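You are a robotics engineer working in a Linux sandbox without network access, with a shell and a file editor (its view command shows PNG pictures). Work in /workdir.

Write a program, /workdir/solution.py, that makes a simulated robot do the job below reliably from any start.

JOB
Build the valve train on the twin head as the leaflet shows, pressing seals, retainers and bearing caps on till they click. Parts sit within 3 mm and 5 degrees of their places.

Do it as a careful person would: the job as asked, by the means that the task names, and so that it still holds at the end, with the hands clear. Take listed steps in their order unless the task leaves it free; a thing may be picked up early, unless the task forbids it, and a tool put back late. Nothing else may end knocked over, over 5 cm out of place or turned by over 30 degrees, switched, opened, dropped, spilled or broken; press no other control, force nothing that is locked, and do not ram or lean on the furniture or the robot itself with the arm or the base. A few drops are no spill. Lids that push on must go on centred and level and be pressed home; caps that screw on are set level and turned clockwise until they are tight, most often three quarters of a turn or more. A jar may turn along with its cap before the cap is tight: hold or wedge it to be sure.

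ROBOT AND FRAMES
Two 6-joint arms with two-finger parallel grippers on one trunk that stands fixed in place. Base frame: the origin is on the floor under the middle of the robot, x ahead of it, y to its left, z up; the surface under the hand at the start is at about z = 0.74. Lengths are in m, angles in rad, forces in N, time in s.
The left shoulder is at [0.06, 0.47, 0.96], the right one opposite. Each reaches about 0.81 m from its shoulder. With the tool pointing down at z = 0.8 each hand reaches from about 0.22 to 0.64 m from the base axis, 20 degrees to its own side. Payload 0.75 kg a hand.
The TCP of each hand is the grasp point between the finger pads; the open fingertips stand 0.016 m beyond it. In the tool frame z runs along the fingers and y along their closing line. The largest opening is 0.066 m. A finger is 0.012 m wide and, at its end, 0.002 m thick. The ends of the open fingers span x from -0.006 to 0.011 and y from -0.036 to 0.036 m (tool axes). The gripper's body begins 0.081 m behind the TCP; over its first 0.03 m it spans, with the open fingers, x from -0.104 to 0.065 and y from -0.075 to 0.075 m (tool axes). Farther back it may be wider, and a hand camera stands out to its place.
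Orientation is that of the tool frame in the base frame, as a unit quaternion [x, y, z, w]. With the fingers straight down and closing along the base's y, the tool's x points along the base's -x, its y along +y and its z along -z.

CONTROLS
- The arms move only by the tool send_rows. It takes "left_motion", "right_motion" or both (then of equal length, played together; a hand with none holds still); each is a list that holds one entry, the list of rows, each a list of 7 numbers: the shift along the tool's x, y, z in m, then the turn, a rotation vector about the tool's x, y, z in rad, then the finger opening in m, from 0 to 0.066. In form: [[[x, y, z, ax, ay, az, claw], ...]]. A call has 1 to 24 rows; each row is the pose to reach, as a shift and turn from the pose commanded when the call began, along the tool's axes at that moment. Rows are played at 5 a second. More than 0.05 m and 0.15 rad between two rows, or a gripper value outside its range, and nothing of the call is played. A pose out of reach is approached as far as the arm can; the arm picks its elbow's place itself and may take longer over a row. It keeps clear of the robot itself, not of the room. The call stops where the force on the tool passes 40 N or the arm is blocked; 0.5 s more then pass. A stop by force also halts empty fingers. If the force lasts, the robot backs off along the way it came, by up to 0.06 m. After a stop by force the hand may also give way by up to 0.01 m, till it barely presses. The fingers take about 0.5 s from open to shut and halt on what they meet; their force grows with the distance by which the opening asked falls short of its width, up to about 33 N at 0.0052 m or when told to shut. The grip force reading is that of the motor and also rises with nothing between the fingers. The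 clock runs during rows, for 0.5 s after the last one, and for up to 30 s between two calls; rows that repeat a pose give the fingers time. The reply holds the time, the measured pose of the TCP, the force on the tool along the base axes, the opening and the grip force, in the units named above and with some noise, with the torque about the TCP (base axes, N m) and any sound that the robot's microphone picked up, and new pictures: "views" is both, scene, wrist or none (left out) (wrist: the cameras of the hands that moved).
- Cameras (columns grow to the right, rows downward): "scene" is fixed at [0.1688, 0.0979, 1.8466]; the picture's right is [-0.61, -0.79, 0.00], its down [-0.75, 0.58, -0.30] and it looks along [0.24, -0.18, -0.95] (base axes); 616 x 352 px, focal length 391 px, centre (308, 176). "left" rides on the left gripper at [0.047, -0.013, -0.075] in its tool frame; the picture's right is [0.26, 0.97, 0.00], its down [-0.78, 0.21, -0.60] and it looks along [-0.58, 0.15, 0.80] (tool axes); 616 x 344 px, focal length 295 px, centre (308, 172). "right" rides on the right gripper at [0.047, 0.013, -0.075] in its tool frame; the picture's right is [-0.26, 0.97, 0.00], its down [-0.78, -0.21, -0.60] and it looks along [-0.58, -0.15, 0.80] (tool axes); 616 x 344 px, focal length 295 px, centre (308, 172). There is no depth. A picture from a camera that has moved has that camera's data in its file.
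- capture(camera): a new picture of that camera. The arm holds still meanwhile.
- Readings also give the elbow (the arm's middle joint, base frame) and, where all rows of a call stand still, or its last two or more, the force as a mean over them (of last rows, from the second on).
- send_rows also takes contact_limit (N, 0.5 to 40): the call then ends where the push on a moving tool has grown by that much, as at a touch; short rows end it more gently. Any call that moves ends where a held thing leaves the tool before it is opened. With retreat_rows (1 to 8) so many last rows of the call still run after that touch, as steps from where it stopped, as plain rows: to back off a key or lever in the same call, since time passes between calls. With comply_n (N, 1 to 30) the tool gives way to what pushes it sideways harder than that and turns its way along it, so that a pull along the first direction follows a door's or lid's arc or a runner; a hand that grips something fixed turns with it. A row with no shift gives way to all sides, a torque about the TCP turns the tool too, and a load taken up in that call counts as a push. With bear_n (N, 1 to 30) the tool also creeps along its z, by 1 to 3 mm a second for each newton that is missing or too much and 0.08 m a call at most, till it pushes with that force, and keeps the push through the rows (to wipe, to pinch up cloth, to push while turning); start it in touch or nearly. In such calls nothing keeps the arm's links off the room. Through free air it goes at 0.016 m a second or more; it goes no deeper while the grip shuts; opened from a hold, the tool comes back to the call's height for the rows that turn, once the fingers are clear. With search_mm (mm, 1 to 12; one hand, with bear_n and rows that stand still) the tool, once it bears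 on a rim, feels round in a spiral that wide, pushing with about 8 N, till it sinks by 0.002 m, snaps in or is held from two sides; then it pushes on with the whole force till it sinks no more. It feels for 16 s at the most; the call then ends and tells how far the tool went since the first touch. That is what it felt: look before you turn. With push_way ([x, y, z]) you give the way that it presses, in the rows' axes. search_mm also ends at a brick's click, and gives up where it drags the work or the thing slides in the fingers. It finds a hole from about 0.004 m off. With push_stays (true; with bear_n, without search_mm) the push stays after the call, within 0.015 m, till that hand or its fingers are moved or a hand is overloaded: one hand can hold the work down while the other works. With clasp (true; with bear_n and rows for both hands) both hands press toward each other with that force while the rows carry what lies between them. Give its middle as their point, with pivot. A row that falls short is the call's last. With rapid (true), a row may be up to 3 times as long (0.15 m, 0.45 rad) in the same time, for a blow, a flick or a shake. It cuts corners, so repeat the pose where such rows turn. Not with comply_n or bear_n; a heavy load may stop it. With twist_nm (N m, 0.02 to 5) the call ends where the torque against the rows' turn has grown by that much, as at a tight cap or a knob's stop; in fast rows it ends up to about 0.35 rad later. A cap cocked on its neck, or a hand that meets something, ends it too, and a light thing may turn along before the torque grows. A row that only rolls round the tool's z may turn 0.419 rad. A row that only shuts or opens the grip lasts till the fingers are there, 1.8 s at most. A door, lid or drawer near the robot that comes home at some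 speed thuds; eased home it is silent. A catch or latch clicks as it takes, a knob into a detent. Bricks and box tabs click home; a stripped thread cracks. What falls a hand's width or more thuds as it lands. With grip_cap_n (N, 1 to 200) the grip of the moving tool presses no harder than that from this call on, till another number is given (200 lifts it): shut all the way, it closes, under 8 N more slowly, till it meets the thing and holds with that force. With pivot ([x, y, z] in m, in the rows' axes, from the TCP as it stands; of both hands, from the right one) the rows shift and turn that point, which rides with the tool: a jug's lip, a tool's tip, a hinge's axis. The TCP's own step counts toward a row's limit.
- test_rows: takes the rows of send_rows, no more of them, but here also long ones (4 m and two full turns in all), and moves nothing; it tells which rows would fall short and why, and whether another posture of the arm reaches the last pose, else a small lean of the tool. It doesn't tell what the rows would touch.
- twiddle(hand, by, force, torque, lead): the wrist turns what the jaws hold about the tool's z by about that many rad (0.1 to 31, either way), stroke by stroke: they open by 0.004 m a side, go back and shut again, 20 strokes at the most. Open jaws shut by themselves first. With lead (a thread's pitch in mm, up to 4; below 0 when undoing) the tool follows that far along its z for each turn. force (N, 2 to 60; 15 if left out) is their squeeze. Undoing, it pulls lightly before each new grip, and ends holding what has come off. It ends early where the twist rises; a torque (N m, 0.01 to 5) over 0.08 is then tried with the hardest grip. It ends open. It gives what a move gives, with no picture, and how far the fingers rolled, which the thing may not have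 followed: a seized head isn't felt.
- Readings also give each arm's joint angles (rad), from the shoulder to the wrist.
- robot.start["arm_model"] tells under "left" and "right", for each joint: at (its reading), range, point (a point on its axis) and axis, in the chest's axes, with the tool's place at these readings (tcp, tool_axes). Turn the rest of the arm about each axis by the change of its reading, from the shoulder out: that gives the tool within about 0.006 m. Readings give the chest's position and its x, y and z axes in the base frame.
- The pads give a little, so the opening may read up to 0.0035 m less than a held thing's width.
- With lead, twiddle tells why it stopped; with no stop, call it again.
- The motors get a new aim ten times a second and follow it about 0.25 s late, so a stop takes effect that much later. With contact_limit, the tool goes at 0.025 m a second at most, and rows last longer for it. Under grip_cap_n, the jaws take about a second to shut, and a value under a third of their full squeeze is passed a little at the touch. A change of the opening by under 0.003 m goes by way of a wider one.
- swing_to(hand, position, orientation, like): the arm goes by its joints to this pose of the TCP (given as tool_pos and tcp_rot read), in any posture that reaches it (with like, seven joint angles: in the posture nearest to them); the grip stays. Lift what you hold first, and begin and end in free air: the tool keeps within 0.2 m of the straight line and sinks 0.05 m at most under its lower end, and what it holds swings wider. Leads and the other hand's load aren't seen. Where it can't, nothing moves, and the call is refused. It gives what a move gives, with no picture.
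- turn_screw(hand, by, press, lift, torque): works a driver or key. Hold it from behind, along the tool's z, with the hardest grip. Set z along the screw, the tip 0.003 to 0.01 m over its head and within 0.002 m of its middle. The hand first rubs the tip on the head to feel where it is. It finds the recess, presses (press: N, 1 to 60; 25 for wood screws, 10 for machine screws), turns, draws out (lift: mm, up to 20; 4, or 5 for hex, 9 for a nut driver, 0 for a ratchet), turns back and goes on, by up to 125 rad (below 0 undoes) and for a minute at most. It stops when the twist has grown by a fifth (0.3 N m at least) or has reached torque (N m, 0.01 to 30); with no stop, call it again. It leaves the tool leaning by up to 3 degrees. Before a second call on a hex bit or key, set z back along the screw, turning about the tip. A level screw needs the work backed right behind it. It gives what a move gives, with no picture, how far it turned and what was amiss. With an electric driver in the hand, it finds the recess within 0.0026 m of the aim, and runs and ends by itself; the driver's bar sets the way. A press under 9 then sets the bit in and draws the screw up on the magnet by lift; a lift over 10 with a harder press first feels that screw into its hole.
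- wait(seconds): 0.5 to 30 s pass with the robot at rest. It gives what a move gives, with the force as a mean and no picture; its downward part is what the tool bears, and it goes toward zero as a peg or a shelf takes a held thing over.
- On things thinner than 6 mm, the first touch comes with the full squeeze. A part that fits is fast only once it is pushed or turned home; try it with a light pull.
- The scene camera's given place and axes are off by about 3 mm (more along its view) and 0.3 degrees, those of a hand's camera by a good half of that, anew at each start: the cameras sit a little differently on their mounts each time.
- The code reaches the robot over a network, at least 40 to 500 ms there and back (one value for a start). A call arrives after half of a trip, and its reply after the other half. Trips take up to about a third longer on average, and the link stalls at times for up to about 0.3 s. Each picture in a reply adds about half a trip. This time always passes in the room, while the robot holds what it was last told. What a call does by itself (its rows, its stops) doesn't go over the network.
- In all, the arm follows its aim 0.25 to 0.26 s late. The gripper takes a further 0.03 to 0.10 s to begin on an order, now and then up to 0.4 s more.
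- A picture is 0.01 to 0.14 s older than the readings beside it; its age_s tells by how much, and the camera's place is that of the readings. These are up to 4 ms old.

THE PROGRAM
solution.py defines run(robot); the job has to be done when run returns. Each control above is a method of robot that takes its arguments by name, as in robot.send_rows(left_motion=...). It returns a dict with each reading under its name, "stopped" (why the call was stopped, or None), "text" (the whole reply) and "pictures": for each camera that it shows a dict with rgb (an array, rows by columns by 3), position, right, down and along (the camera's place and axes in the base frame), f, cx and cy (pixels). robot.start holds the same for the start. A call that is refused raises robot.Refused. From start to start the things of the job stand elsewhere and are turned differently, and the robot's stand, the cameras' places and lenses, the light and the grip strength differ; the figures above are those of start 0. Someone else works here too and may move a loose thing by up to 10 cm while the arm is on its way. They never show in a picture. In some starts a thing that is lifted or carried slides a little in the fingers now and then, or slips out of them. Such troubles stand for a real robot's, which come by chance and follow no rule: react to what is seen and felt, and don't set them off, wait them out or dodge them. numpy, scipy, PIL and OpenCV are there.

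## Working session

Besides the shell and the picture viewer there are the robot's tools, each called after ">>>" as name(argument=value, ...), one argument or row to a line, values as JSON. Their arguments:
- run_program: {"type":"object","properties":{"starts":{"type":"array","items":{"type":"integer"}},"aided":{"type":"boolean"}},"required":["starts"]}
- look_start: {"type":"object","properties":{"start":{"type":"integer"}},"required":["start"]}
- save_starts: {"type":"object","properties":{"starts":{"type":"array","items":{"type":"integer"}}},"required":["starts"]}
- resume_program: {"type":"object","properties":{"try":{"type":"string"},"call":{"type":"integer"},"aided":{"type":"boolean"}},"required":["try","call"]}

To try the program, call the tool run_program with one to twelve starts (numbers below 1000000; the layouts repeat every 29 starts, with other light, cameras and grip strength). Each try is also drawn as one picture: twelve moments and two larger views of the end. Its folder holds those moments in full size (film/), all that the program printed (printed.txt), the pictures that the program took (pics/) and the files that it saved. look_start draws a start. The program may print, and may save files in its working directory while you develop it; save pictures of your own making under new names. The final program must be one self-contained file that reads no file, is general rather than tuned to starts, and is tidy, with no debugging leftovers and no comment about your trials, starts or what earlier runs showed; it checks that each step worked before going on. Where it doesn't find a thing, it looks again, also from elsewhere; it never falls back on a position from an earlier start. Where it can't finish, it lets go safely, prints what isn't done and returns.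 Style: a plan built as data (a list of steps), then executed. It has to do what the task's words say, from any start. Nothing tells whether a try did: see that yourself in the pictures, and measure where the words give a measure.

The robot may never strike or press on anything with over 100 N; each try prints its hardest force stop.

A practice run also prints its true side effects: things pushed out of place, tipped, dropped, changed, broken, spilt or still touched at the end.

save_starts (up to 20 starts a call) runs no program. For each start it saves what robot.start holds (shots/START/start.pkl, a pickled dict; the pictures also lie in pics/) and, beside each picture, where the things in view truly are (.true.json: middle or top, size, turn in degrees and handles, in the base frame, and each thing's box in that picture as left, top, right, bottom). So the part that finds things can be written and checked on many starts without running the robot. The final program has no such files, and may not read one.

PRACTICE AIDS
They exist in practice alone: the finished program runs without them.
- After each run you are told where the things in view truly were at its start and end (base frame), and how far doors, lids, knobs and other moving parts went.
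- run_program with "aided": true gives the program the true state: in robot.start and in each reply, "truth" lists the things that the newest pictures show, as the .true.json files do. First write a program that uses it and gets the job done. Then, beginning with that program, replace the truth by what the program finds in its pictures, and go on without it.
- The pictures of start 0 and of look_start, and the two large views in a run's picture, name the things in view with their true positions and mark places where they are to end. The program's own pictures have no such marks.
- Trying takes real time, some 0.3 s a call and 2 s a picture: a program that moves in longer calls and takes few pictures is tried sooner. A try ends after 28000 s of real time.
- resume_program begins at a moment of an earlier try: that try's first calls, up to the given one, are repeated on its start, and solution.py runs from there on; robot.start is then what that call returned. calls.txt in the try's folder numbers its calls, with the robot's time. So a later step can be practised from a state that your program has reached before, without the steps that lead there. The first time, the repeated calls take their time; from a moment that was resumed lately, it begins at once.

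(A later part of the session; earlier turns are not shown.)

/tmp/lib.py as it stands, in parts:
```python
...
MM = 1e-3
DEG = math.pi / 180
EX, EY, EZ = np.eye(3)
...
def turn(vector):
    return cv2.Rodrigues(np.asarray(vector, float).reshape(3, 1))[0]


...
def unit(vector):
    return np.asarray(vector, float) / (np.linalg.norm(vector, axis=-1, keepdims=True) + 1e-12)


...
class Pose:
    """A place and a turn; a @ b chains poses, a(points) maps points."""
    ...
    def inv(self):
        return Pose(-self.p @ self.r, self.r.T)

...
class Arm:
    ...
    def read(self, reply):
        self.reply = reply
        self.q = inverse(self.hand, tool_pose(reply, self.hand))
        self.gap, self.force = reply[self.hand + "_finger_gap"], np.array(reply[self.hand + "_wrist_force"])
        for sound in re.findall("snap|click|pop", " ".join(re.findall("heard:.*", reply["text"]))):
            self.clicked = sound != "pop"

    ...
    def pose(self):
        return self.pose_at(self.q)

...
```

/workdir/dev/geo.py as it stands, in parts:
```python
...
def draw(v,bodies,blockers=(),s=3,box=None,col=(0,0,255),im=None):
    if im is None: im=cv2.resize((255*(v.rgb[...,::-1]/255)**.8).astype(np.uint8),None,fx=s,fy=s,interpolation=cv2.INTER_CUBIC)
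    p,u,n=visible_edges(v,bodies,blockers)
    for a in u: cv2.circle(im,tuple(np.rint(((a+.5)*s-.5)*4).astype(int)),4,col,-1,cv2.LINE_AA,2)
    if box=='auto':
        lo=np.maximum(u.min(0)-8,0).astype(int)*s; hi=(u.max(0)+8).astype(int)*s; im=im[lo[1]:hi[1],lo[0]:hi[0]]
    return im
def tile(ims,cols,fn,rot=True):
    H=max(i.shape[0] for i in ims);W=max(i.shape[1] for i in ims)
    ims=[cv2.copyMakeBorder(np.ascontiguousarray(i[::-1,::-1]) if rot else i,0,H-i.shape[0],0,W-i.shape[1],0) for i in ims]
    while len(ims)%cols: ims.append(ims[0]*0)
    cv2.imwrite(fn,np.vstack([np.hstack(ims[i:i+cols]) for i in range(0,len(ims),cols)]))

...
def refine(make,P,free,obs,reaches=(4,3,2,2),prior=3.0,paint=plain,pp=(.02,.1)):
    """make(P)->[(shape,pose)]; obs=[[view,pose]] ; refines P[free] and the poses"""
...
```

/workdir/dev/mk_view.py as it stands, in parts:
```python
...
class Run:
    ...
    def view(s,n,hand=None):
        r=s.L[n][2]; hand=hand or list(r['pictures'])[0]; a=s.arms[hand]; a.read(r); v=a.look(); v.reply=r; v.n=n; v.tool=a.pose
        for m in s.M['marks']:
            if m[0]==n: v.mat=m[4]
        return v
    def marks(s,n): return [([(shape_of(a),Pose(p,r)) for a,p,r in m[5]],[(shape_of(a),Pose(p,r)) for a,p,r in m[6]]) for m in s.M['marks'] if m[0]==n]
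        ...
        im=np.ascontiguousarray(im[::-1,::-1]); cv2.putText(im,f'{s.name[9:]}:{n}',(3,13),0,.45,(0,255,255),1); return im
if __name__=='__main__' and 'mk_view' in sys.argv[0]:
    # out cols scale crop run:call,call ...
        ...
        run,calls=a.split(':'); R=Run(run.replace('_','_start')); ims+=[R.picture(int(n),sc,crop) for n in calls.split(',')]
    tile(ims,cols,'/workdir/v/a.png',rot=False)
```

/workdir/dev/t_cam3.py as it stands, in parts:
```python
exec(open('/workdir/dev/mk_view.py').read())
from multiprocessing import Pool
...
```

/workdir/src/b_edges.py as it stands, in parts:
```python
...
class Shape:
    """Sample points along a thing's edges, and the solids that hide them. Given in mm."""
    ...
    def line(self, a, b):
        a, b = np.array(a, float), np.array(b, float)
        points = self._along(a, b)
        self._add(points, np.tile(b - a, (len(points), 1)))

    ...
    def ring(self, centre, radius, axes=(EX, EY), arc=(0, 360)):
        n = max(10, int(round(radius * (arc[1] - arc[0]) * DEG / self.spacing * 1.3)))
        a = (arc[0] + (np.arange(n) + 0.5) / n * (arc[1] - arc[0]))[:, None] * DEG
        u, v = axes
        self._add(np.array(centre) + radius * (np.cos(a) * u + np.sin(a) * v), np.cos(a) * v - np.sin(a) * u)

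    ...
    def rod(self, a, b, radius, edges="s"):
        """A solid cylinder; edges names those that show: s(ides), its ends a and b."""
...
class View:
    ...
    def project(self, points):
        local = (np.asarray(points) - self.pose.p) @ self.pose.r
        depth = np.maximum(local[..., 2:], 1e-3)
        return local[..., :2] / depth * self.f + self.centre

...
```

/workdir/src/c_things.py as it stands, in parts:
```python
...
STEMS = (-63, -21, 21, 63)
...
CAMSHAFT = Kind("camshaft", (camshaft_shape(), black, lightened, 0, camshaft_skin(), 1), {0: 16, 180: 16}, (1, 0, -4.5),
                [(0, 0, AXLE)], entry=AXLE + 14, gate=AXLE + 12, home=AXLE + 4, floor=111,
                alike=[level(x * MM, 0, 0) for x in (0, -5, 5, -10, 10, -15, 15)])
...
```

```bash
cd /workdir && cat src/a_base.py src/b_edges.py
```

```text
import copy
import itertools
import math
import re
from collections import namedtuple
from contextlib import suppress
from functools import cached_property

import cv2
import numpy as np
from scipy.optimize import least_squares, linear_sum_assignment
from scipy.spatial.transform import Rotation

cv2.setNumThreads(1)
MM = 1e-3
DEG = math.pi / 180
EX, EY, EZ = np.eye(3)
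HANDS = ("left", "right")


class Mishap(Exception):
    """Something did not go as planned."""


class Astray(Mishap):
    """A part is not where it was taken to be."""


# ---------------------------------------------------------------- geometry

def turn(vector):
    return cv2.Rodrigues(np.asarray(vector, float).reshape(3, 1))[0]


def turn_of(matrix):
    return Rotation.from_matrix(matrix).as_rotvec()


def about_z(angle):
    c, s = math.cos(angle), math.sin(angle)
    return np.array([[c, -s, 0], [s, c, 0], [0, 0, 1.0]])


def about_y(angle):
    c, s = math.cos(angle), math.sin(angle)
    return np.array([[c, 0, s], [0, 1, 0], [-s, 0, c]])


def norm(vector):
    return float(np.linalg.norm(vector))


def unit(vector):
    return np.asarray(vector, float) / (np.linalg.norm(vector, axis=-1, keepdims=True) + 1e-12)


def wrap(angle):
    return (angle + math.pi) % (2 * math.pi) - math.pi


def turn_between(a, b):
    """The shortest turn that takes the direction a to the direction b."""
    axis = np.cross(a, b)
    if norm(axis) < 1e-9:
        axis = np.cross(a, EX if abs(a[0]) < 0.9 else EY) * 1e-9
    return turn(axis / norm(axis) * math.atan2(norm(axis), np.dot(a, b)))


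def angle_between(a, b):
    return math.atan2(norm(np.cross(a, b)), np.dot(a, b))


class Pose:
    """A place and a turn; a @ b chains poses, a(points) maps points."""

    def __init__(self, p=(0, 0, 0), r=None):
        self.p = np.array(p, float)
        self.r = np.eye(3) if r is None else np.array(r, float)

    def __matmul__(self, other):
        return Pose(self.p + self.r @ other.p, self.r @ other.r)

    def __call__(self, points):
        return np.asarray(points) @ self.r.T + self.p

    @property
    def inv(self):
        return Pose(-self.p @ self.r, self.r.T)

    @property
    def yaw(self):
        return math.atan2(self.r[1, 0], self.r[0, 0])

    def shifted(self, shift):
        return Pose(self.p + shift, self.r)

    def nudged(self, step, pivot=None):
        """Shifted by step[:3] and turned by step[3:] about the pivot, in outer axes."""
        pivot = self.p if pivot is None else pivot
        r = turn(step[3:])
        return Pose(pivot + r @ (self.p - pivot) + step[:3], r @ self.r)

    def step_from(self, other):
        return np.r_[self.p - other.p, turn_of(self.r @ other.r.T)]


def level(x, y, z, yaw=0.0):
    return Pose((x, y, z), about_z(yaw))


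# ---------------------------------------------------------------- wire models

class Shape:
    """Sample points along a thing's edges, and the solids that hide them. Given in mm."""

    def __init__(self, spacing=2.0):
        self.spacing = spacing
        self.points, self.tangents = np.zeros((0, 3)), np.zeros((0, 3))
        self.boxes, self.rods, self.bores, self.flanks = [], [], [], np.zeros((0, 7))

    def _add(self, points, tangents):
        self.points = np.vstack([self.points, points * MM])
        self.tangents = np.vstack([self.tangents, unit(tangents)])

    def _along(self, a, b):
        n = max(2, int(round(norm(b - a) / self.spacing)))
        return a + np.outer((np.arange(n) + 0.5) / n, b - a)

    def line(self, a, b):
        a, b = np.array(a, float), np.array(b, float)
        points = self._along(a, b)
        self._add(points, np.tile(b - a, (len(points), 1)))

    def rectangle(self, x0, x1, y0, y1, z):
        corners = [(x0, y0, z), (x1, y0, z), (x1, y1, z), (x0, y1, z)]
        for i in range(4):
            self.line(corners[i - 1], corners[i])

    def ring(self, centre, radius, axes=(EX, EY), arc=(0, 360)):
        n = max(10, int(round(radius * (arc[1] - arc[0]) * DEG / self.spacing * 1.3)))
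        a = (arc[0] + (np.arange(n) + 0.5) / n * (arc[1] - arc[0]))[:, None] * DEG
        u, v = axes
        self._add(np.array(centre) + radius * (np.cos(a) * u + np.sin(a) * v), np.cos(a) * v - np.sin(a) * u)

    def box(self, x0, x1, y0, y1, z0, z1, edges=""):
        """A solid block; edges names those that show: t(op), b(ottom), u(pright)."""
        self.boxes.append(np.sort([[x0, y0, z0], [x1, y1, z1]], axis=0) * MM)
        if "t" in edges:
            self.rectangle(x0, x1, y0, y1, z1)
        if "b" in edges:
            self.rectangle(x0, x1, y0, y1, z0)
        if "u" in edges:
            for x in (x0, x1):
                for y in (y0, y1):
                    self.line((x, y, z0), (x, y, z1))

    def rod(self, a, b, radius, edges="s"):
        """A solid cylinder; edges names those that show: s(ides), its ends a and b."""
        a, b = np.array(a, float), np.array(b, float)
        axis = unit(b - a)
        self.rods.append(np.r_[a * MM, axis, norm(b - a) * MM, radius * MM])
        u = unit(np.cross(EY, axis))
        for name, end in (("a", a), ("b", b)):
            if name in edges:
                self.ring(end, radius, (u, np.cross(axis, u)))
        if "s" in edges:
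            self.flanks = np.vstack([self.flanks, *(np.r_[point * MM, axis, radius * MM] for point in self._along(a, b))])

    def bore(self, x, radius, z0, z1):
        """An upright hole that can be seen through."""
        self.bores.append(np.array([x, radius, z0, z1]) * MM)
        self.ring((x, 0, z1), radius)

    def outline(self, eye):
        """Edge points and their directions as seen from eye, in the shape's own frame."""
        across = eye - self.flanks[:, :3]
        across -= self.flanks[:, 3:6] * (across * self.flanks[:, 3:6]).sum(1, keepdims=True)
        seen = np.linalg.norm(across, axis=1) > 1.5 * self.flanks[:, 6]
        across, (spine, axis, radius) = across[seen], np.split(self.flanks[seen], (3, 6), 1)
        sine = radius / np.linalg.norm(across, axis=1, keepdims=True)
        toward, aside = unit(across) * radius * sine, np.cross(axis, unit(across)) * radius * np.sqrt(1 - sine ** 2)
        return np.vstack([self.points, spine + toward + aside, spine + toward - aside]), np.vstack([self.tangents, axis, axis])

    def front(self, points, eye, grow=0.0):
        """How far along the way from each point to the eye (own frame) the last solid ends; -1 where none is met."""
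        way = eye - points
        inverse = 1 / np.where(abs(way) < 1e-9, 1e-9, way)
        spans = [(np.zeros((1, len(points))), np.full((1, len(points)), -1.0))]
        if self.boxes:
            boxes = np.array(self.boxes)
            t0 = (boxes[:, None, 0] - grow - points) * inverse
            t1 = (boxes[:, None, 1] + grow - points) * inverse
            spans.append((np.minimum(t0, t1).max(2), np.maximum(t0, t1).min(2)))
        if self.rods:
            rods = np.array(self.rods)
            axis, length, radius = rods[:, 3:6], rods[:, 6:7], rods[:, 7:8] + grow
            offset = points - rods[:, None, :3]
            h, dh = np.einsum("kni,ki->kn", offset, axis), axis @ way.T
            dh = np.where(abs(dh) < 1e-9, 1e-9, dh)
            a = (way ** 2).sum(1) - dh ** 2 + 1e-12
            b = np.einsum("kni,ni->kn", offset, way) - h * dh
            root = np.sqrt(np.maximum(b * b - a * ((offset ** 2).sum(2) - h * h - radius ** 2), 0))
            t0, t1 = (-grow - h) / dh, (length + grow - h) / dh
            spans.append((np.maximum((-b - root) / a, np.minimum(t0, t1)), np.minimum((root - b) / a, np.maximum(t0, t1))))
        enter, leave = (np.vstack(ends) for ends in zip(*spans))
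        last = np.where(np.maximum(enter, 0) < np.minimum(leave, 1), leave, -1).max(0)
        for x, radius, *mouths in self.bores:
            passes = np.array([points + way * np.clip((z - points[:, 2:]) * inverse[:, 2:], 0, 1) for z in mouths])
            last[(np.hypot(passes[..., 0] - x, passes[..., 1]) < radius - grow).all(0)] = -1
        return last

    def distance(self, points):
        """How far each point (own frame) lies outside the solids."""
        nearest = np.full(len(points), np.inf)
        for low, high in self.boxes:
            nearest = np.minimum(nearest, outside(np.maximum(low - points, points - high)))
        for rod in self.rods:
            offset = points - rod[:3]
            h = offset @ rod[3:6]
            aside = np.sqrt(np.maximum((offset ** 2).sum(1) - h * h, 0))
            nearest = np.minimum(nearest, outside(np.c_[aside - rod[7], np.maximum(-h, h - rod[6])]))
        return nearest

    @cached_property
    def bounds(self):
        corners = [corner for box in self.boxes for corner in box]
        for rod in self.rods:
            width = rod[7] * np.sqrt(np.maximum(1 - rod[3:6] ** 2, 0))
            corners += [end + side * width for end in (rod[:3], rod[:3] + rod[6] * rod[3:6]) for side in (1, -1)]
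        return np.min(corners, 0), np.max(corners, 0)


def outside(excess):
    return np.sqrt((np.maximum(excess, 0) ** 2).sum(1)) + np.minimum(excess.max(1), 0)


def hidden(points, eye, bodies, grow=0.0):
    """Which points lie behind or in one of the bodies (shape, pose)."""
    result = np.zeros(len(points), bool)
    for shape, pose in bodies:
        back = pose.inv
        result |= shape.front(back(points), back(eye), grow) >= 0
    return result


# ---------------------------------------------------------------- pictures

MAT_COLOUR = np.array([100.0, 130.0, 165.0])


def ramp(value, zero, one):
    return np.clip((value - zero) / (one - zero), 0, 1)


def contrast(tone, a, b):
    return (tone[..., a] - tone[..., b]) / (tone[..., a] + tone[..., b] + 20)


# Paints: each turns a picture in nominal light, with so many pixels to the metre, into one that brings something out.

def plain(tone, scale):
    return tone


def lightened(tone, scale):
    return 23 * np.sqrt(tone)


def rubber_edges(tone, scale):
    light = lightened(tone, scale)
    return np.dstack([2.2 * (light[..., 1] - light[..., 2]), 0.8 * light[..., 1]])


def dark(tone, scale):
    return ramp(tone[..., 2], 100, 75)


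def bare_mat(tone, scale):
    return ramp(abs(contrast(tone, 2, 0) - 0.23) + abs(contrast(tone, 2, 1) - 0.11), 0.08, 0.05) * (1 - dark(tone, scale))


def rubber(tone, scale):
    return ramp(contrast(tone, 1, 2), -0.06, 0.03) * ramp(contrast(tone, 1, 0), 0.06, 0.14)


def closed_up(image, width):
    size = int(np.clip(width, 3, 35)) | 1
    return cv2.morphologyEx(image, cv2.MORPH_CLOSE, cv2.getStructuringElement(cv2.MORPH_ELLIPSE, (size, size)))


def coil(tone, scale):
    """The blue of springs, closed up between the coils."""
    return closed_up(ramp(contrast(tone, 2, 1), 0.14, 0.25), 11 * MM * scale)


def wire_edges(tone, scale):
    """The blue of springs, against mat, white and black alike."""
    return 7 * np.clip(tone @ np.float32([0.55, -1, 0.455]), 0, 18)


def coil_edges(tone, scale):
    return closed_up(cv2.GaussianBlur(wire_edges(tone, scale), (0, 0), 0.6), 9 * MM * scale)


def black(tone, scale):
    return ramp(tone[..., 2], 140, 105) * ramp(contrast(tone, 2, 0), 0.23, 0.18) * ramp(contrast(tone, 1, 2), 0.03, 0)


def grey(tone, scale):
    return ramp(contrast(tone, 2, 0), 0.2, 0.14)


def metal(tone, scale):
    return grey(tone, scale) * ramp(tone[..., 1], 75, 105)


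def white(tone, scale):
    return grey(tone, scale) * ramp(tone[..., 1], 140, 180)


def brass(tone, scale):
    return ramp(contrast(tone, 0, 2), 0.08, 0.2) * (tone[..., 0] > 0.9 * tone[..., 1])


class View:
    """A picture with its camera's pose (x right, y down, z along)."""

    def __init__(self, picture):
        self.rgb = np.asarray(picture["rgb"], np.uint8)
        self.f = float(picture["f"])
        self.centre = np.array([picture["cx"] - 0.5, picture["cy"] - 0.5])
        u, _, v = np.linalg.svd(np.array([picture["right"], picture["down"], picture["along"]], float).T)
        self.pose = Pose(picture["position"], u @ v)
        self.covered = np.zeros(self.rgb.shape[:2], np.uint8)
        self.mat = MAT_COLOUR

    def project(self, points):
        local = (np.asarray(points) - self.pose.p) @ self.pose.r
        depth = np.maximum(local[..., 2:], 1e-3)
        return local[..., :2] / depth * self.f + self.centre

    def scale(self, point):
        """Pixels to the metre at a point."""
        return self.f / max((point - self.pose.p) @ self.pose.r[:, 2], 0.02)

    def ray(self, pixels):
        flat = (np.asarray(pixels, float) - self.centre) / self.f
        return np.concatenate([flat, np.ones(flat.shape[:-1] + (1,))], -1) @ self.pose.r.T

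    def at_height(self, pixels, z):
        rays = self.ray(pixels)
        return self.pose.p + rays * (z - self.pose.p[2]) / np.minimum(rays[..., 2:], -1e-3)

    def open_at(self, pixels, margin=2):
        """Which pixels lie in the picture and are not behind a finger."""
        h, w = self.covered.shape
        u, v = np.moveaxis(np.rint(np.clip(pixels, -1, 1e4)).astype(int), -1, 0)
        inside = (u >= margin) & (v >= margin) & (u < w - margin) & (v < h - margin)
        return inside & (self.covered[np.clip(v, 0, h - 1), np.clip(u, 0, w - 1)] == 0)

    def shows(self, points, margin=2):
        return self.open_at(self.project(points), margin)

    def painted(self, paint, scale, low=(0, 0), high=(None, None)):
        tone = self.rgb[low[1]:high[1], low[0]:high[0]] * (MAT_COLOUR / self.mat).astype(np.float32)
        return paint(cv2.GaussianBlur(tone, (0, 0), 0.7), scale)

    def sample(self, pixels, paint, scale):
        """The painted picture at the pixels (rows, ..., 2)."""
        flat, size, margin = pixels.reshape(-1, 2), np.array(self.rgb.shape[1::-1]), 4 + 8 * MM * scale
        low = np.clip(flat.min(0) - margin, 0, size - 2).astype(int)
        image = self.painted(paint, scale, low, np.clip(flat.max(0) + margin, low + 2, size).astype(int))
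        places = (pixels - low).astype(np.float32).reshape(len(pixels), -1, 2)
        found = cv2.remap(image, places, None, cv2.INTER_LINEAR, borderMode=cv2.BORDER_REPLICATE)
        return found.reshape(pixels.shape[:-1] + image.shape[2:])

    def balance(self, usual):
        """Takes the mat's colour as the measure of the light; the usual one where little mat shows."""
        pixels = self.rgb[::4, ::4][self.covered[::4, ::4] == 0] + 1.0
        red, green, blue = pixels.T
        matlike = (blue > 1.35 * red) & (blue < 2.2 * red) & (blue > 1.1 * green) & (blue < 1.5 * green) & (green > 60)
        self.mat = np.median(pixels[matlike], 0) if matlike.sum() > 500 else usual


def edge_profiles(view, pixels, normals, reach, paint, scale):
    """How strong an edge lies across each normal, at whole pixels from -reach to reach."""
    spots = pixels[:, None] + np.arange(-reach - 1, reach + 2)[:, None] * normals[:, None]
    lanes = spots[:, :, None] + np.array([-1, 0, 1])[:, None] * (normals[:, ::-1] * (1, -1))[:, None, None]
    values = view.sample(lanes, paint, scale).reshape(lanes.shape[:3] + (-1,))
    ahead, aside = values[:, 2:] - values[:, :-2], values[:, :, 2] - values[:, :, 0]
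    across = np.sqrt(((3 * ahead[:, :, 0] + 10 * ahead[:, :, 1] + 3 * ahead[:, :, 2]) ** 2).mean(2)) / 32
    along = np.sqrt(((3 * aside[:, :-2] + 10 * aside[:, 1:-1] + 3 * aside[:, 2:]) ** 2).mean(2)) / 32
    return across, (along < 0.55 * across + 0.5) & view.open_at(spots[:, 1:-1], 1)


def find_edges(view, pixels, normals, reach, paint, scale, keep=3):
    """The few strongest edges along each normal: their offsets (px) and strengths (0 to 1)."""
    strength, valid = edge_profiles(view, pixels, normals, reach + 1, paint, scale)
    before, here, after = strength[:, :-2], strength[:, 1:-1], strength[:, 2:]
    peaks = np.where((here >= before) & (here > after) & valid[:, 1:-1] & (here > 2.5), here, 0)
    offsets = np.arange(-reach, reach + 1) + 0.5 * (after - before) / np.maximum(2 * here - before - after, 1e-3)
    best = np.argsort(-peaks, 1)[:, :keep]
    peaks = np.take_along_axis(peaks, best, 1)
    weights = np.minimum(peaks / 12, 1) * np.sqrt(peaks / (peaks[:, :1] + 1e-6))
    return np.where(peaks > 0, np.take_along_axis(offsets, best, 1), 99), weights


def visible_edges(view, bodies, blockers=()):
    """The edge points of the bodies (shape, pose) that the view shows, with their normals in it."""
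    eye = view.pose.p
    points, tangents = [], []
    for shape, pose in bodies:
        p, t = shape.outline(pose.inv(eye))
        points.append(pose(p))
        tangents.append(t @ pose.r.T)
    points, tangents = np.vstack(points), np.vstack(tangents)
    keep = view.shows(points, 3)
    points, tangents = points[keep], tangents[keep]
    for group, grow in ((bodies, -0.35 * MM), (blockers, 1.2 * MM)):
        keep = ~hidden(points, eye, group, grow)
        points, tangents = points[keep], tangents[keep]
    pixels = view.project(points)
    ahead = view.project(points + 0.1 * MM * tangents) - pixels
    normals = unit(ahead)[:, ::-1] * (1, -1)
    heading = np.rint(np.arctan2(normals[:, 1], normals[:, 0]) * 4 / math.pi) % 4
    cells = np.floor(pixels / 2.5) @ (4, 4000) + heading
    keep = np.unique(cells, return_index=True)[1]
    return points[keep], pixels[keep], normals[keep]


def edge_jacobian(view, points, normals, pivot):
    """Pixels along each normal for a shift of the points and a turn about the pivot."""
    local = (points - view.pose.p) @ view.pose.r
    slope = np.c_[normals, -(normals * local[:, :2]).sum(1) / local[:, 2]] * (view.f / local[:, 2:])
    slope = slope @ view.pose.r.T
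    return np.c_[slope, np.cross(points - pivot, slope)]


def spread(shift, tilt, spin=None, height=None):
    """The weight matrix of a guess that is good to so many mm and degrees."""
    sigma = np.r_[np.array([shift, shift, shift if height is None else height]) * MM,
                  np.array([tilt, tilt, tilt if spin is None else spin]) * DEG]
    return np.diag(sigma ** -2.0)


class Fit:
    """Where a thing's edges fit best, and how sure that is. share: the part of them that was found, count: how many
    points that is, evenness: the geometric mean of the shares on all its sides."""

    def __init__(self, pose, hits=(), sides=np.zeros(0, int), weight=np.zeros((6, 6))):
        self.pose, self.weight = pose, weight
        self.count = float(np.sum(hits))
        self.share = self.count / max(len(hits), 1)
        shares = (np.bincount(sides, hits, 8) + 0.4 * self.share) / (np.bincount(sides, minlength=8) + 1)
        self.evenness = float(np.prod(shares) ** (1 / 8))


def fit_edges(view, shapes, guess, prior, reaches, blockers=(), paint=plain):
    """Moves a rigid group of shapes (shape, pose in the group) till its edges lie on the view's edges."""
    pose = guess
    for reach in reaches:
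        points, pixels, normals = visible_edges(view, [(shape, pose @ within) for shape, within in shapes], blockers)
        if len(points) < 6:
            return Fit(pose)
        offsets, strengths = find_edges(view, pixels, normals, reach, paint, view.scale(pose.p))
        rows = edge_jacobian(view, points, normals, pose.p)
        drift, step = pose.step_from(guess), np.zeros(6)
        for scale in np.geomspace(0.7 * reach, max(0.5, 0.15 * reach), 6):
            miss = offsets - (rows @ step)[:, None]
            votes = strengths * np.exp(-0.5 * (miss / scale) ** 2)
            votes /= (votes.sum(1, keepdims=True) + 0.15) * max(scale, 0.8) ** 2
            weight = rows.T @ (rows * votes.sum(1)[:, None])
            step += np.linalg.solve(weight + prior, rows.T @ (votes * miss).sum(1) - prior @ (drift + step))
        pose = pose.nudged(step)
    hits = (np.minimum(2 * strengths, 1) * np.exp(-0.5 * ((offsets - (rows @ step)[:, None]) / 0.8) ** 2)).max(1)
    sides = np.floor(np.arctan2(*(pixels - view.project(pose.p)).T) * 4 / math.pi).astype(int) % 8
    return Fit(pose, hits, sides, weight)
```

```bash
cd /workdir && export OMP_NUM_THREADS=1 && cat > dev/t_lobe.py <<'E'
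exec(open('/workdir/dev/mk_view.py').read())
def cam_pose(R,n): return [b for b,k in R.marks(n) if len(b)==1 and b[0][0] is CAMSHAFT.shape][-1][0][1]
def faces(v,pose,px=220,half=24):
    eye=pose.inv(v.pose.p); out=[]
    for x in list(STEMS)+[117.75]:
        w=6 if x<100 else 2.75
        xf=x+w*np.sign(eye[0]/MM-x); g=np.linspace(-half,half,px); y,z=np.meshgrid(g,-g)
        P=pose(np.dstack([np.full(y.shape,xf),y,z])*MM); u=v.project(P).astype(np.float32)
        im=cv2.remap((255*(v.rgb[...,::-1]/255)**.7).astype(np.uint8),u,None,cv2.INTER_CUBIC)
        cv2.circle(im,(px//2,px//2),2,(0,0,255),-1)
        for a in np.arange(0,360,15)*DEG: cv2.circle(im,(int(px/2+12/half*px/2*np.cos(a)),int(px/2-12/half*px/2*np.sin(a))),1,(0,255,255),-1)
        out.append(im)
    return out
if __name__=='__main__' and 't_lobe' in sys.argv[0]:
    ims=[]
    for a in sys.argv[1:]:
        run,calls=a.split(':'); R=Run(run.replace('_','_start'))
        for n in map(int,calls.split(',')):
            v=R.view(n); p=cam_pose(R,n); F=faces(v,p); cv2.putText(F[0],f'{run}:{n} eye {np.rint(p.inv(v.pose.p)/MM)}',(3,13),0,.35,(0,255,255),1); ims+=F
    tile(ims,5,'/workdir/v/a.png',rot=False)
E
python dev/t_lobe.py 020_44:466,467,472,491,493 020_19:442,448
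```

```text
(no output)
```

View /workdir/v/a.png

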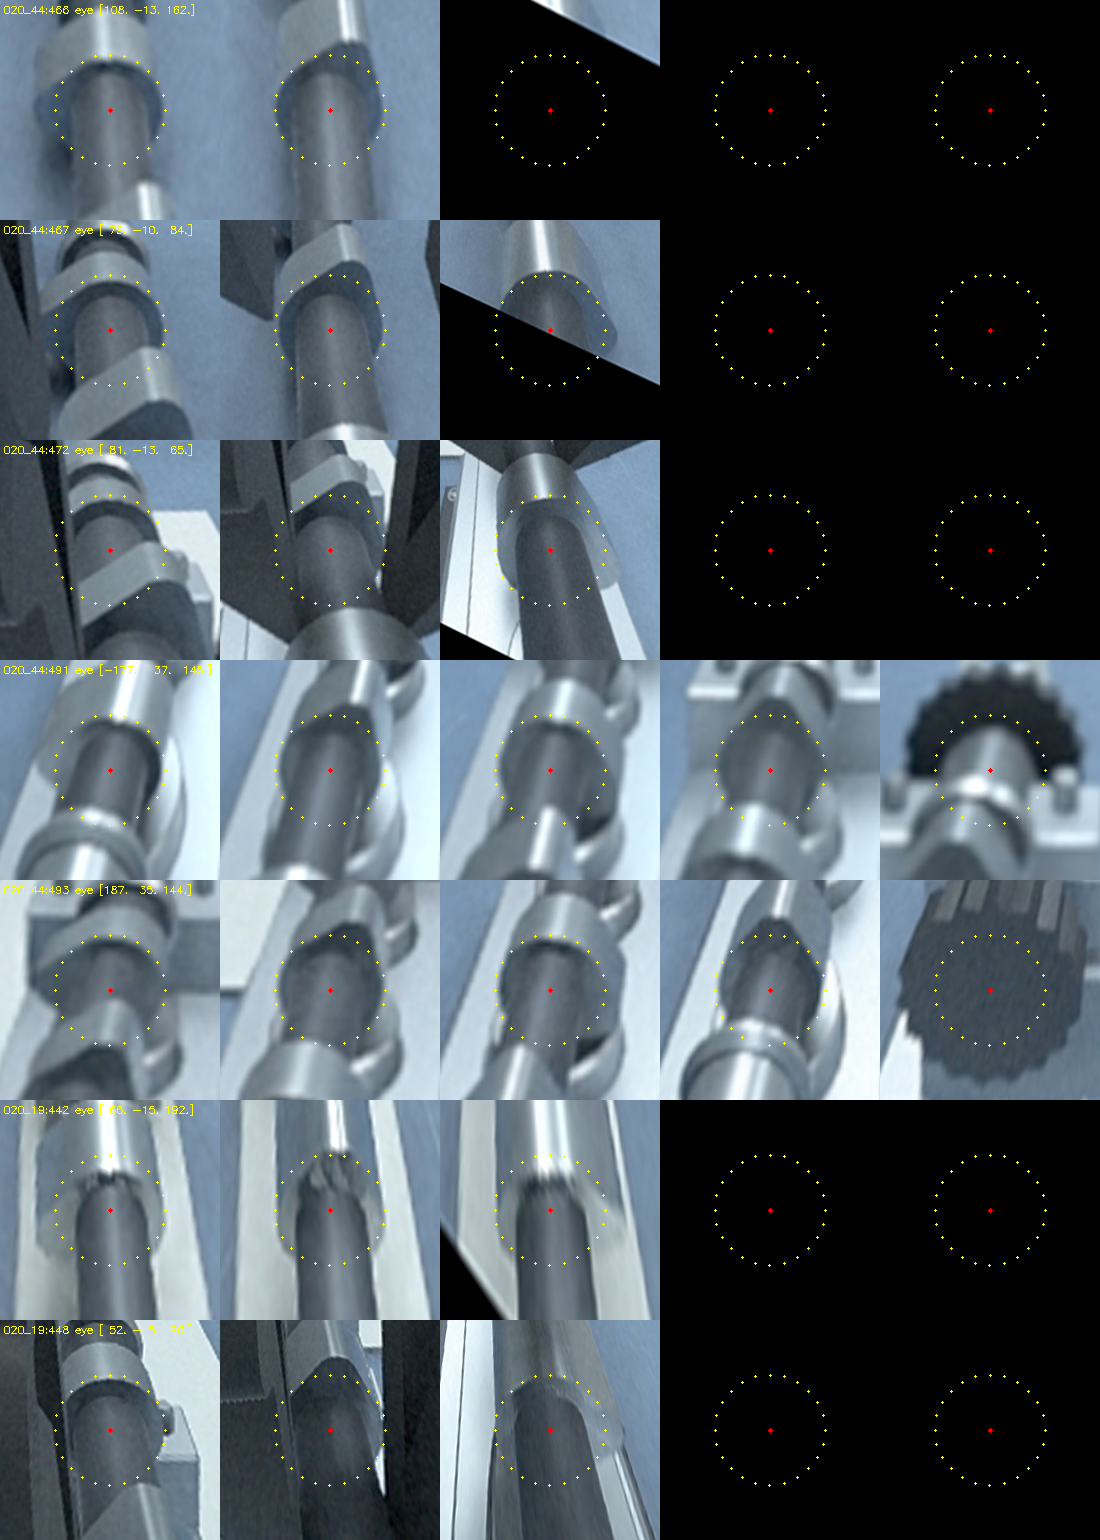

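```bash
cd /workdir && export OMP_NUM_THREADS=1 && cat > dev/t_lobe2.py <<'E'
exec(open('/workdir/dev/t_lobe.py').read().split("if __name__")[0])
def about_x(a): return turn(a*EX)
def lobed(P):
    shape=Shape(1.0); R,r,d,w=P['R'],P['r'],P['d'],P['w']; flank=math.acos((R-r)/d)
    br=[-83.8]+[x+s*w for x in STEMS for s in (-1,1)]+[83.8]
    for a,b in zip(br[::2],br[1::2]): shape.rod((a,0,0),(b,0,0),P['s'],'sab')
    for i,x in enumerate(STEMS):
        _,side,nose=about_x(-P['a%d'%i]*DEG).T
        for t in (0,.4,.7,1): shape.rod((x-w)*EX+t*d*nose,(x+w)*EX+t*d*nose,R+t*(r-R),'s'*(t in (0,1)))
        for e in (x-w,x+w):
            shape.ring(e*EX,R,(nose,side),(flank/DEG,360-flank/DEG)); shape.ring(e*EX+d*nose,r,(nose,side),(-flank/DEG,flank/DEG))
            for s in (1,-1):
                n=math.cos(flank)*nose+s*math.sin(flank)*side; shape.line(e*EX+R*n,e*EX+d*nose+r*n)
    for end in (1,-1):
        shape.rod((end*84,0,0),(end*86,0,0),12.2,'a'); shape.rod((end*86,0,0),(end*108.2,0,0),9.8,'sb')
    shape.rod((108.2,0,0),(115,0,0),7.6); shape.rod((115,0,0),(120.5,0,0),20,'sab')
    return [(shape,Pose())]
P0=dict(R=11.6,r=4.5,d=11.5,w=6,s=7.6,a0=-95,a1=12,a2=92,a3=0)
if __name__=='__main__' and 't_lobe2' in sys.argv[0]:
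    obs=[]
    for run,calls,roll in (('020_start44',(466,467,472,473,489,491,493,509,510),9),('020_start19',(442,443,448,458),0),('020_start20',(555,556,561,574,576),0),('020_start27',(508,509,514,526),0)):
        R=Run(run)
        for n in calls:
            v=R.view(n); p=cam_pose(R,n); x=p.r[:,0]; y=unit(np.cross(EZ,x)); p=Pose(p.p,np.c_[x,y,np.cross(x,y)]@about_x(-roll*DEG)); obs.append([v,p])
    P=refine(lobed,P0,['R','r','d','w','s','a0','a1','a2'],obs,reaches=(6,4,3,2,2),paint=lightened,pp=(.002,.1),prior=6)
    P=refine(lobed,P,['R','r','d','w','s','a0','a1','a2'],obs,reaches=(3,2,2),paint=lightened,pp=(.002,.1),prior=6)
    print([ (v.n,round(math.atan2(-p.r[2,1],p.r[2,2])/DEG,1)) for v,p in obs])
    ims=[draw(v,[(lobed(P)[0][0],p)],(),2.2,None)[60:,400:1100] for v,p in [obs[i] for i in (1,2,6,10,11,12)]]
    tile(ims,3,'/workdir/v/a.png')
E
python dev/t_lobe2.py
```

```text
R=11.75(0.02) r=4.73(0.07) d=12.03(0.09) w=6.11(0.01) s=7.79(0.01) a0=-91.27(0.84) a1=19.62(0.78) a2=108.91(0.80) hit 0.63
R=11.75(0.02) r=4.75(0.07) d=12.01(0.09) w=6.12(0.01) s=7.80(0.01) a0=-89.67(0.80) a1=21.19(0.74) a2=110.50(0.77) hit 0.63
[(466, 2.0), (467, 0.5), (472, 1.0), (473, 1.7), (489, 0.0), (491, 3.7), (493, 4.2), (509, 3.5), (510, 3.4), (442, -13.5), (443, -15.5), (448, -14.6), (458, -13.7), (555, -14.7), (556, -14.8), (561, -15.0), (574, -21.3), (576, -14.9), (508, -13.8), (509, -14.7), (514, -14.6), (526, -0.5)]
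```

View /workdir/v/a.png

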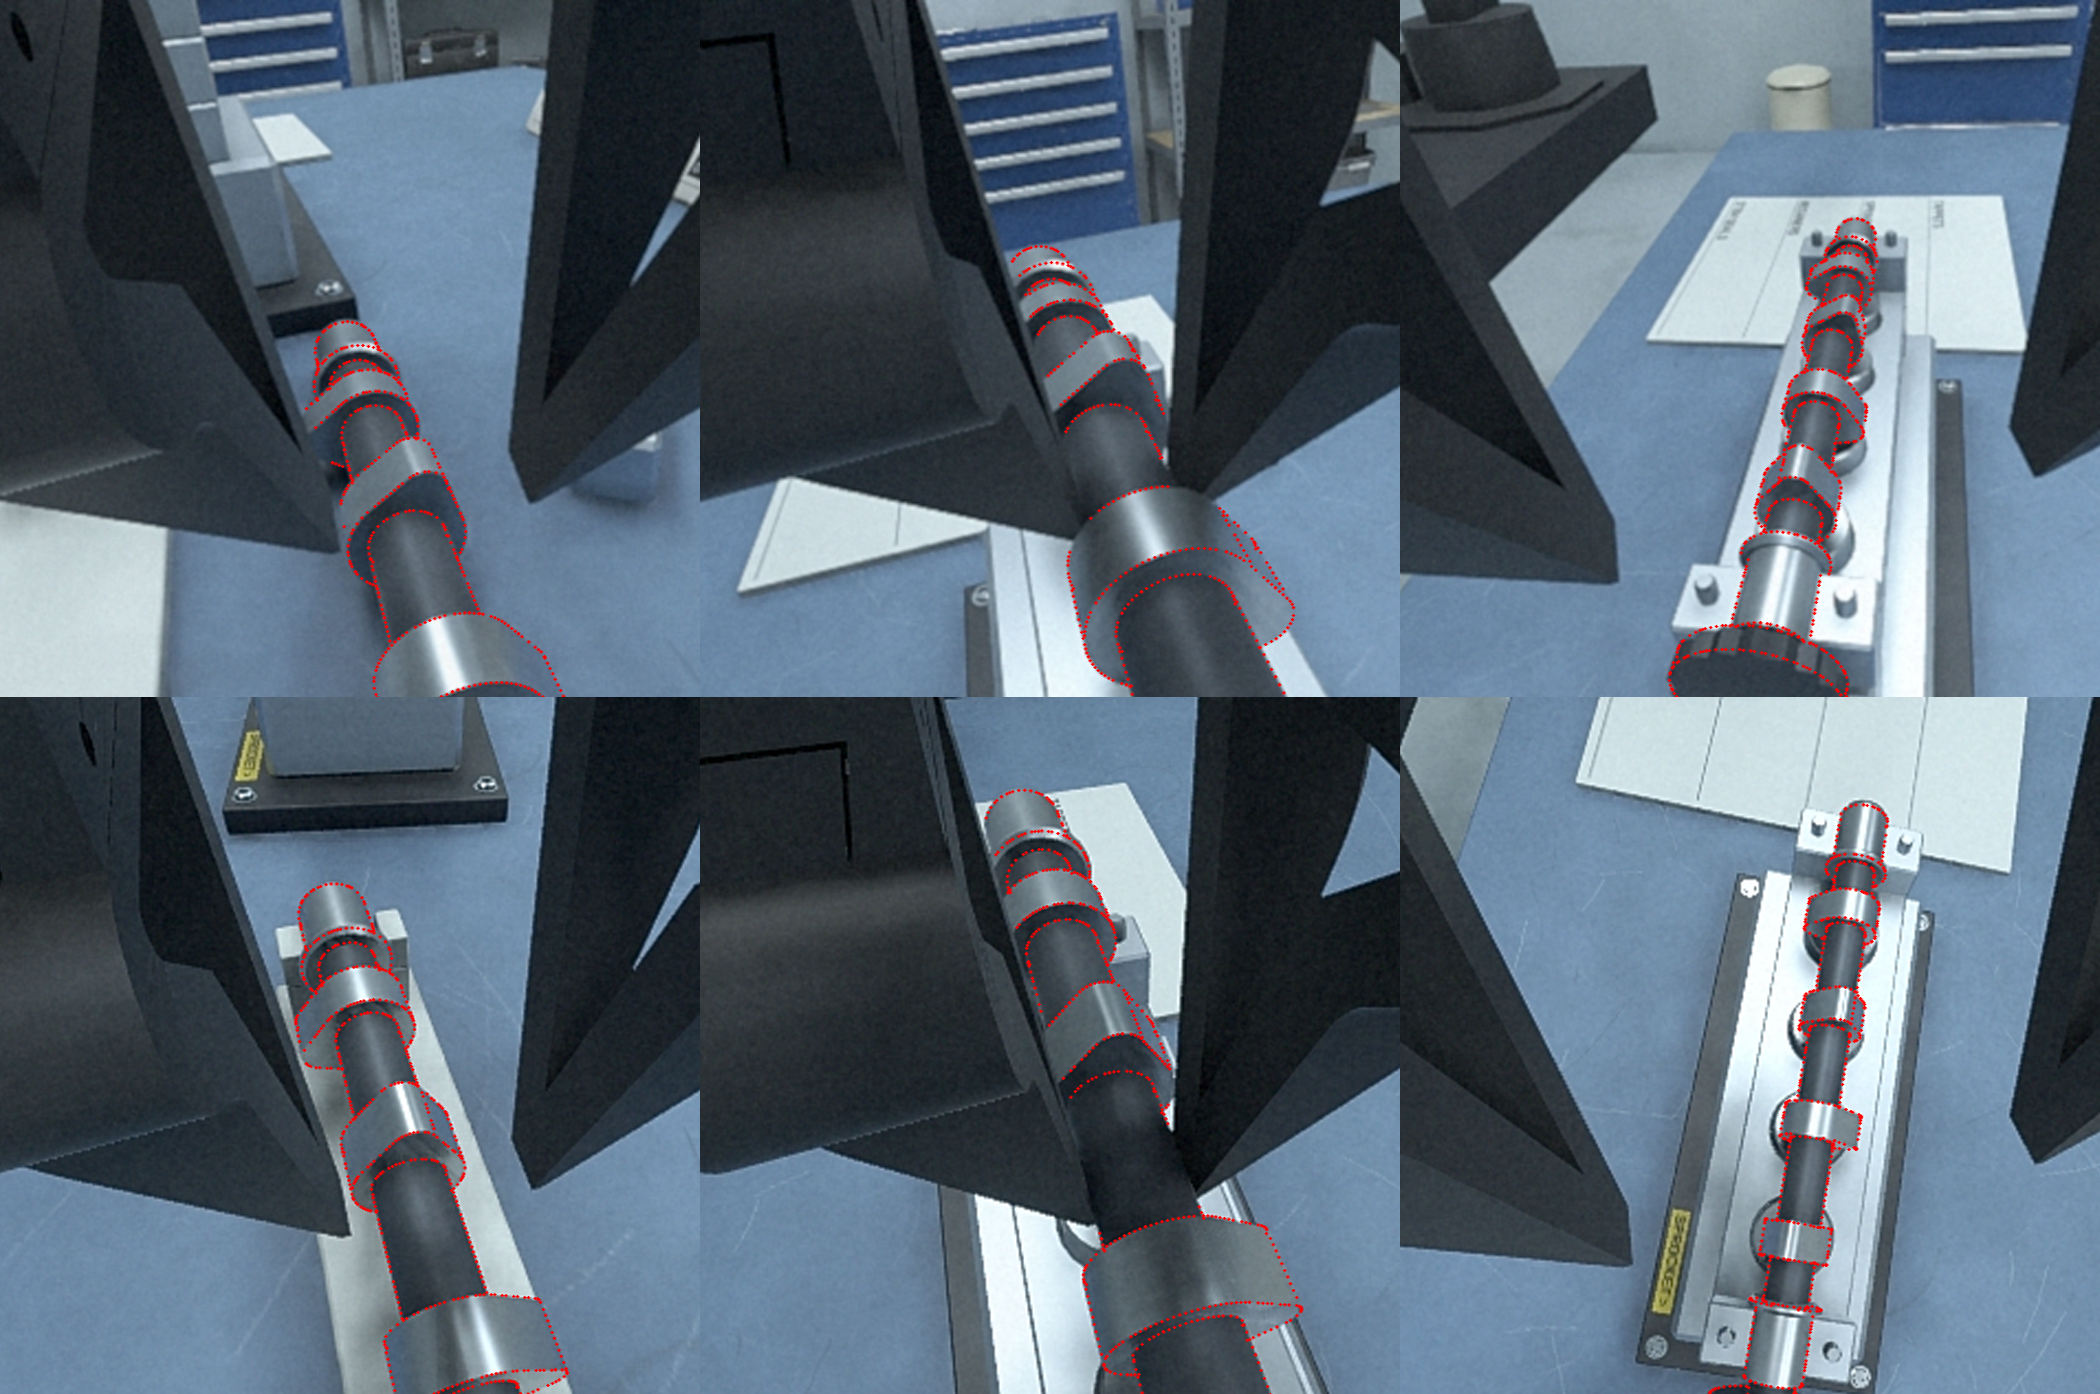

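```bash
cd /workdir && export OMP_NUM_THREADS=1 && python - <<'E'
import glob,re,numpy as np
for f in sorted(glob.glob('runs/020_start*/notes.txt')+glob.glob('runs/018_start*/notes.txt')):
    kind=None
    for l in open(f):
        m=re.search(r'== (\w+ ?\w*) (left|right)',l)
        if m: kind=m.group(1)
        if 'confirm' in l:
            x=[float(a) for a in re.findall(r'-?\d+\.?\d*',l.split('confirm')[1])]
            if not(x[0]>.33 and x[1]>25 and max(map(abs,x[3:]))<4): print(f[5:16],l.split()[0],kind,x)
E
grep -H 'ASTRAY\|MISHAP' runs/020_start*/notes.txt | cut -c6-
```

```text
018_start11 [644 camshaft [0.66, 131.48, 0.32, 1.1, 0.2, 5.7, -0.7, 0.3, -0.9]
018_start30 [448 camshaft [0.69, 290.31, 0.32, -0.2, 0.8, 1.6, -0.8, 0.8, 4.7]
018_start30 [450 camshaft [0.52, 141.99, 0.18, -5.2, 0.8, 4.4, -1.7, 0.8, 1.1]
018_start30 [452 camshaft [0.68, 297.0, 0.32, -0.1, 0.8, 1.9, -0.8, 0.8, 4.4]
018_start30 [454 camshaft [0.68, 291.98, 0.32, 0.0, 0.7, 1.7, -0.6, 0.8, 4.5]
018_start30 [456 camshaft [0.56, 144.54, 0.18, -5.6, 0.8, 4.8, -2.3, 0.8, 1.7]
018_start32 [562 camshaft [0.66, 139.26, 0.33, 0.6, -0.3, 3.8, 0.3, -0.3, 5.5]
018_start33 [413 tappet [0.73, 68.19, 0.86, 0.3, -0.3, 4.1, -0.8, -1.0, 4.0]
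018_start34 [396 tappet [0.74, 74.9, 0.88, -0.3, -1.3, 14.7, -2.0, -1.6, 14.7]
018_start34 [474 tappet [0.72, 65.05, 0.87, -2.8, -2.1, 7.7, -1.3, -1.4, 7.6]
018_start36 [479 camshaft [0.6, 256.51, 0.33, -0.7, -0.6, 0.9, -0.8, -0.6, 4.1]
018_start36 [481 camshaft [0.51, 142.88, 0.19, -5.0, -0.2, 5.4, -1.7, -0.1, 0.5]
018_start37 [448 camshaft [0.68, 138.47, 0.35, 0.6, -0.4, 5.1, -0.4, -0.4, -1.3]
018_start41 [484 tappet [0.8, 74.4, 0.86, 0.2, 0.9, 4.3, -0.6, -0.5, 4.2]
018_start43 [522 camshaft [0.64, 137.54, 0.32, 1.3, -0.5, 4.8, -1.0, -0.3, -1.2]
020_start20 [574 camshaft [0.67, 254.48, 0.41, -1.5, -0.4, 2.1, -2.4, -0.4, 4.3]
020_start22 [423 tappet [0.7, 12.66, 1.0, -0.3, -0.5, 0.7, -0.2, -0.5, 0.7]
020_start22 [459 tappet [0.78, 73.35, 0.85, -2.5, -1.3, 8.3, -2.2, -0.7, 8.3]
020_start22 [460 tappet [0.83, 46.41, 0.89, 0.6, 0.7, 4.5, -0.0, 0.1, 4.5]
020_start22 [516 camshaft [0.67, 270.94, 0.51, -0.1, -0.0, 1.6, -0.7, -0.0, 4.0]
020_start24 [492 camshaft [0.66, 137.42, 0.46, 0.8, -0.5, 4.7, 0.3, -0.5, 4.1]
020_start24 [495 camshaft [0.69, 137.23, 0.24, -4.3, -0.4, 3.0, 0.5, -0.3, -0.7]
020_start24 [497 camshaft [0.61, 230.26, 0.4, -1.6, -1.5, 3.0, -3.1, -1.4, 7.0]
020_start24 [501 camshaft [0.64, 135.92, 0.45, 0.9, -0.4, 5.0, -0.8, -0.3, -0.4]
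020_start26 [433 tappet [0.8, 71.12, 1.0, 0.5, 2.4, 9.5, 0.3, -2.6, 8.9]
020_start26 [435 tappet [0.37, 22.07, 0.95, -0.9, -2.5, 11.8, -1.1, -3.4, 11.8]
020_start26 [437 tappet [0.51, 39.91, 1.0, 1.1, -1.4, 16.8, 0.7, -2.0, 16.8]
020_start26 [439 tappet [0.57, 35.39, 1.0, -0.8, -2.5, 11.2, -0.5, -4.1, 11.1]
020_start26 [445 tappet [0.86, 48.77, 0.96, 1.6, -2.2, 3.5, 1.0, -4.0, 3.4]
020_start27 [504 tappet [0.79, 78.25, 0.86, -2.2, -2.0, 8.1, -1.0, -0.5, 8.0]
020_start33 [421 tappet [0.76, 70.38, 0.86, -0.1, -0.2, 5.0, -1.0, -0.7, 5.0]
020_start33 [442 tappet [0.73, 65.65, 0.85, -2.8, -1.6, 7.9, -0.8, -1.2, 7.8]
020_start43 [387 tappet [0.76, 73.72, 0.87, -2.7, 1.9, 7.7, -1.5, 0.4, 7.6]
020_start43 [511 camshaft [0.58, 120.72, 0.47, 0.8, -0.2, 5.0, -0.7, -0.1, -1.2]
020_start44 [489 camshaft [0.58, 183.82, 0.33, -2.1, -1.6, 2.2, -5.5, -1.6, 5.3]
020_start44 [491 camshaft [0.47, 141.44, 0.39, 1.5, 2.9, 4.7, 0.4, 3.0, 1.2]
020_start44 [493 camshaft [0.52, 181.76, 0.52, 0.5, -4.2, 1.9, 1.4, -4.2, 4.5]
020_start44 [499 camshaft [0.58, 184.87, 0.34, -2.3, -1.7, 2.0, -5.1, -1.6, 5.0]
020_start44 [501 camshaft [0.53, 166.26, 0.4, 2.0, 3.7, 5.9, 0.5, 3.8, 0.9]
020_start44 [503 camshaft [0.54, 185.9, 0.52, 0.6, -4.2, 2.2, 1.2, -4.1, 4.1]
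020_start18/notes.txt:[271 474s] ASTRAY it has gone from under the fingers
020_start20/notes.txt:[263 466s] MISHAP it does not go into its seat
020_start20/notes.txt:[425 731s] ASTRAY it is not where it was seen
020_start20/notes.txt:[438 755s] ASTRAY it has slipped out of the fingers
020_start22/notes.txt:[87 198s] ASTRAY it is not where it was seen
020_start24/notes.txt:[127 234s] ASTRAY it has gone from under the fingers
020_start24/notes.txt:[298 492s] ASTRAY it is not where it was seen
020_start24/notes.txt:[330 549s] ASTRAY it is not where it was seen
020_start24/notes.txt:[497 847s] ASTRAY it is not home in its seat
020_start25/notes.txt:[213 414s] MISHAP it has shifted too far in the fingers
020_start26/notes.txt:[439 755s] ASTRAY it is not home in its seat
020_start27/notes.txt:[175 304s] MISHAP it has shifted too far in the fingers
020_start27/notes.txt:[199 338s] MISHAP it has shifted too far in the fingers
020_start43/notes.txt:[439 787s] ASTRAY it has slipped out of the fingers
020_start43/notes.txt:[480 870s] ASTRAY it has slipped out of the fingers
020_start44/notes.txt:[42 106s] ASTRAY it has gone from under the fingers
020_start44/notes.txt:[493 821s] ASTRAY it is not home in its seat
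020_start44/notes.txt:[518 913s] ASTRAY it has slipped out of the fingers
```

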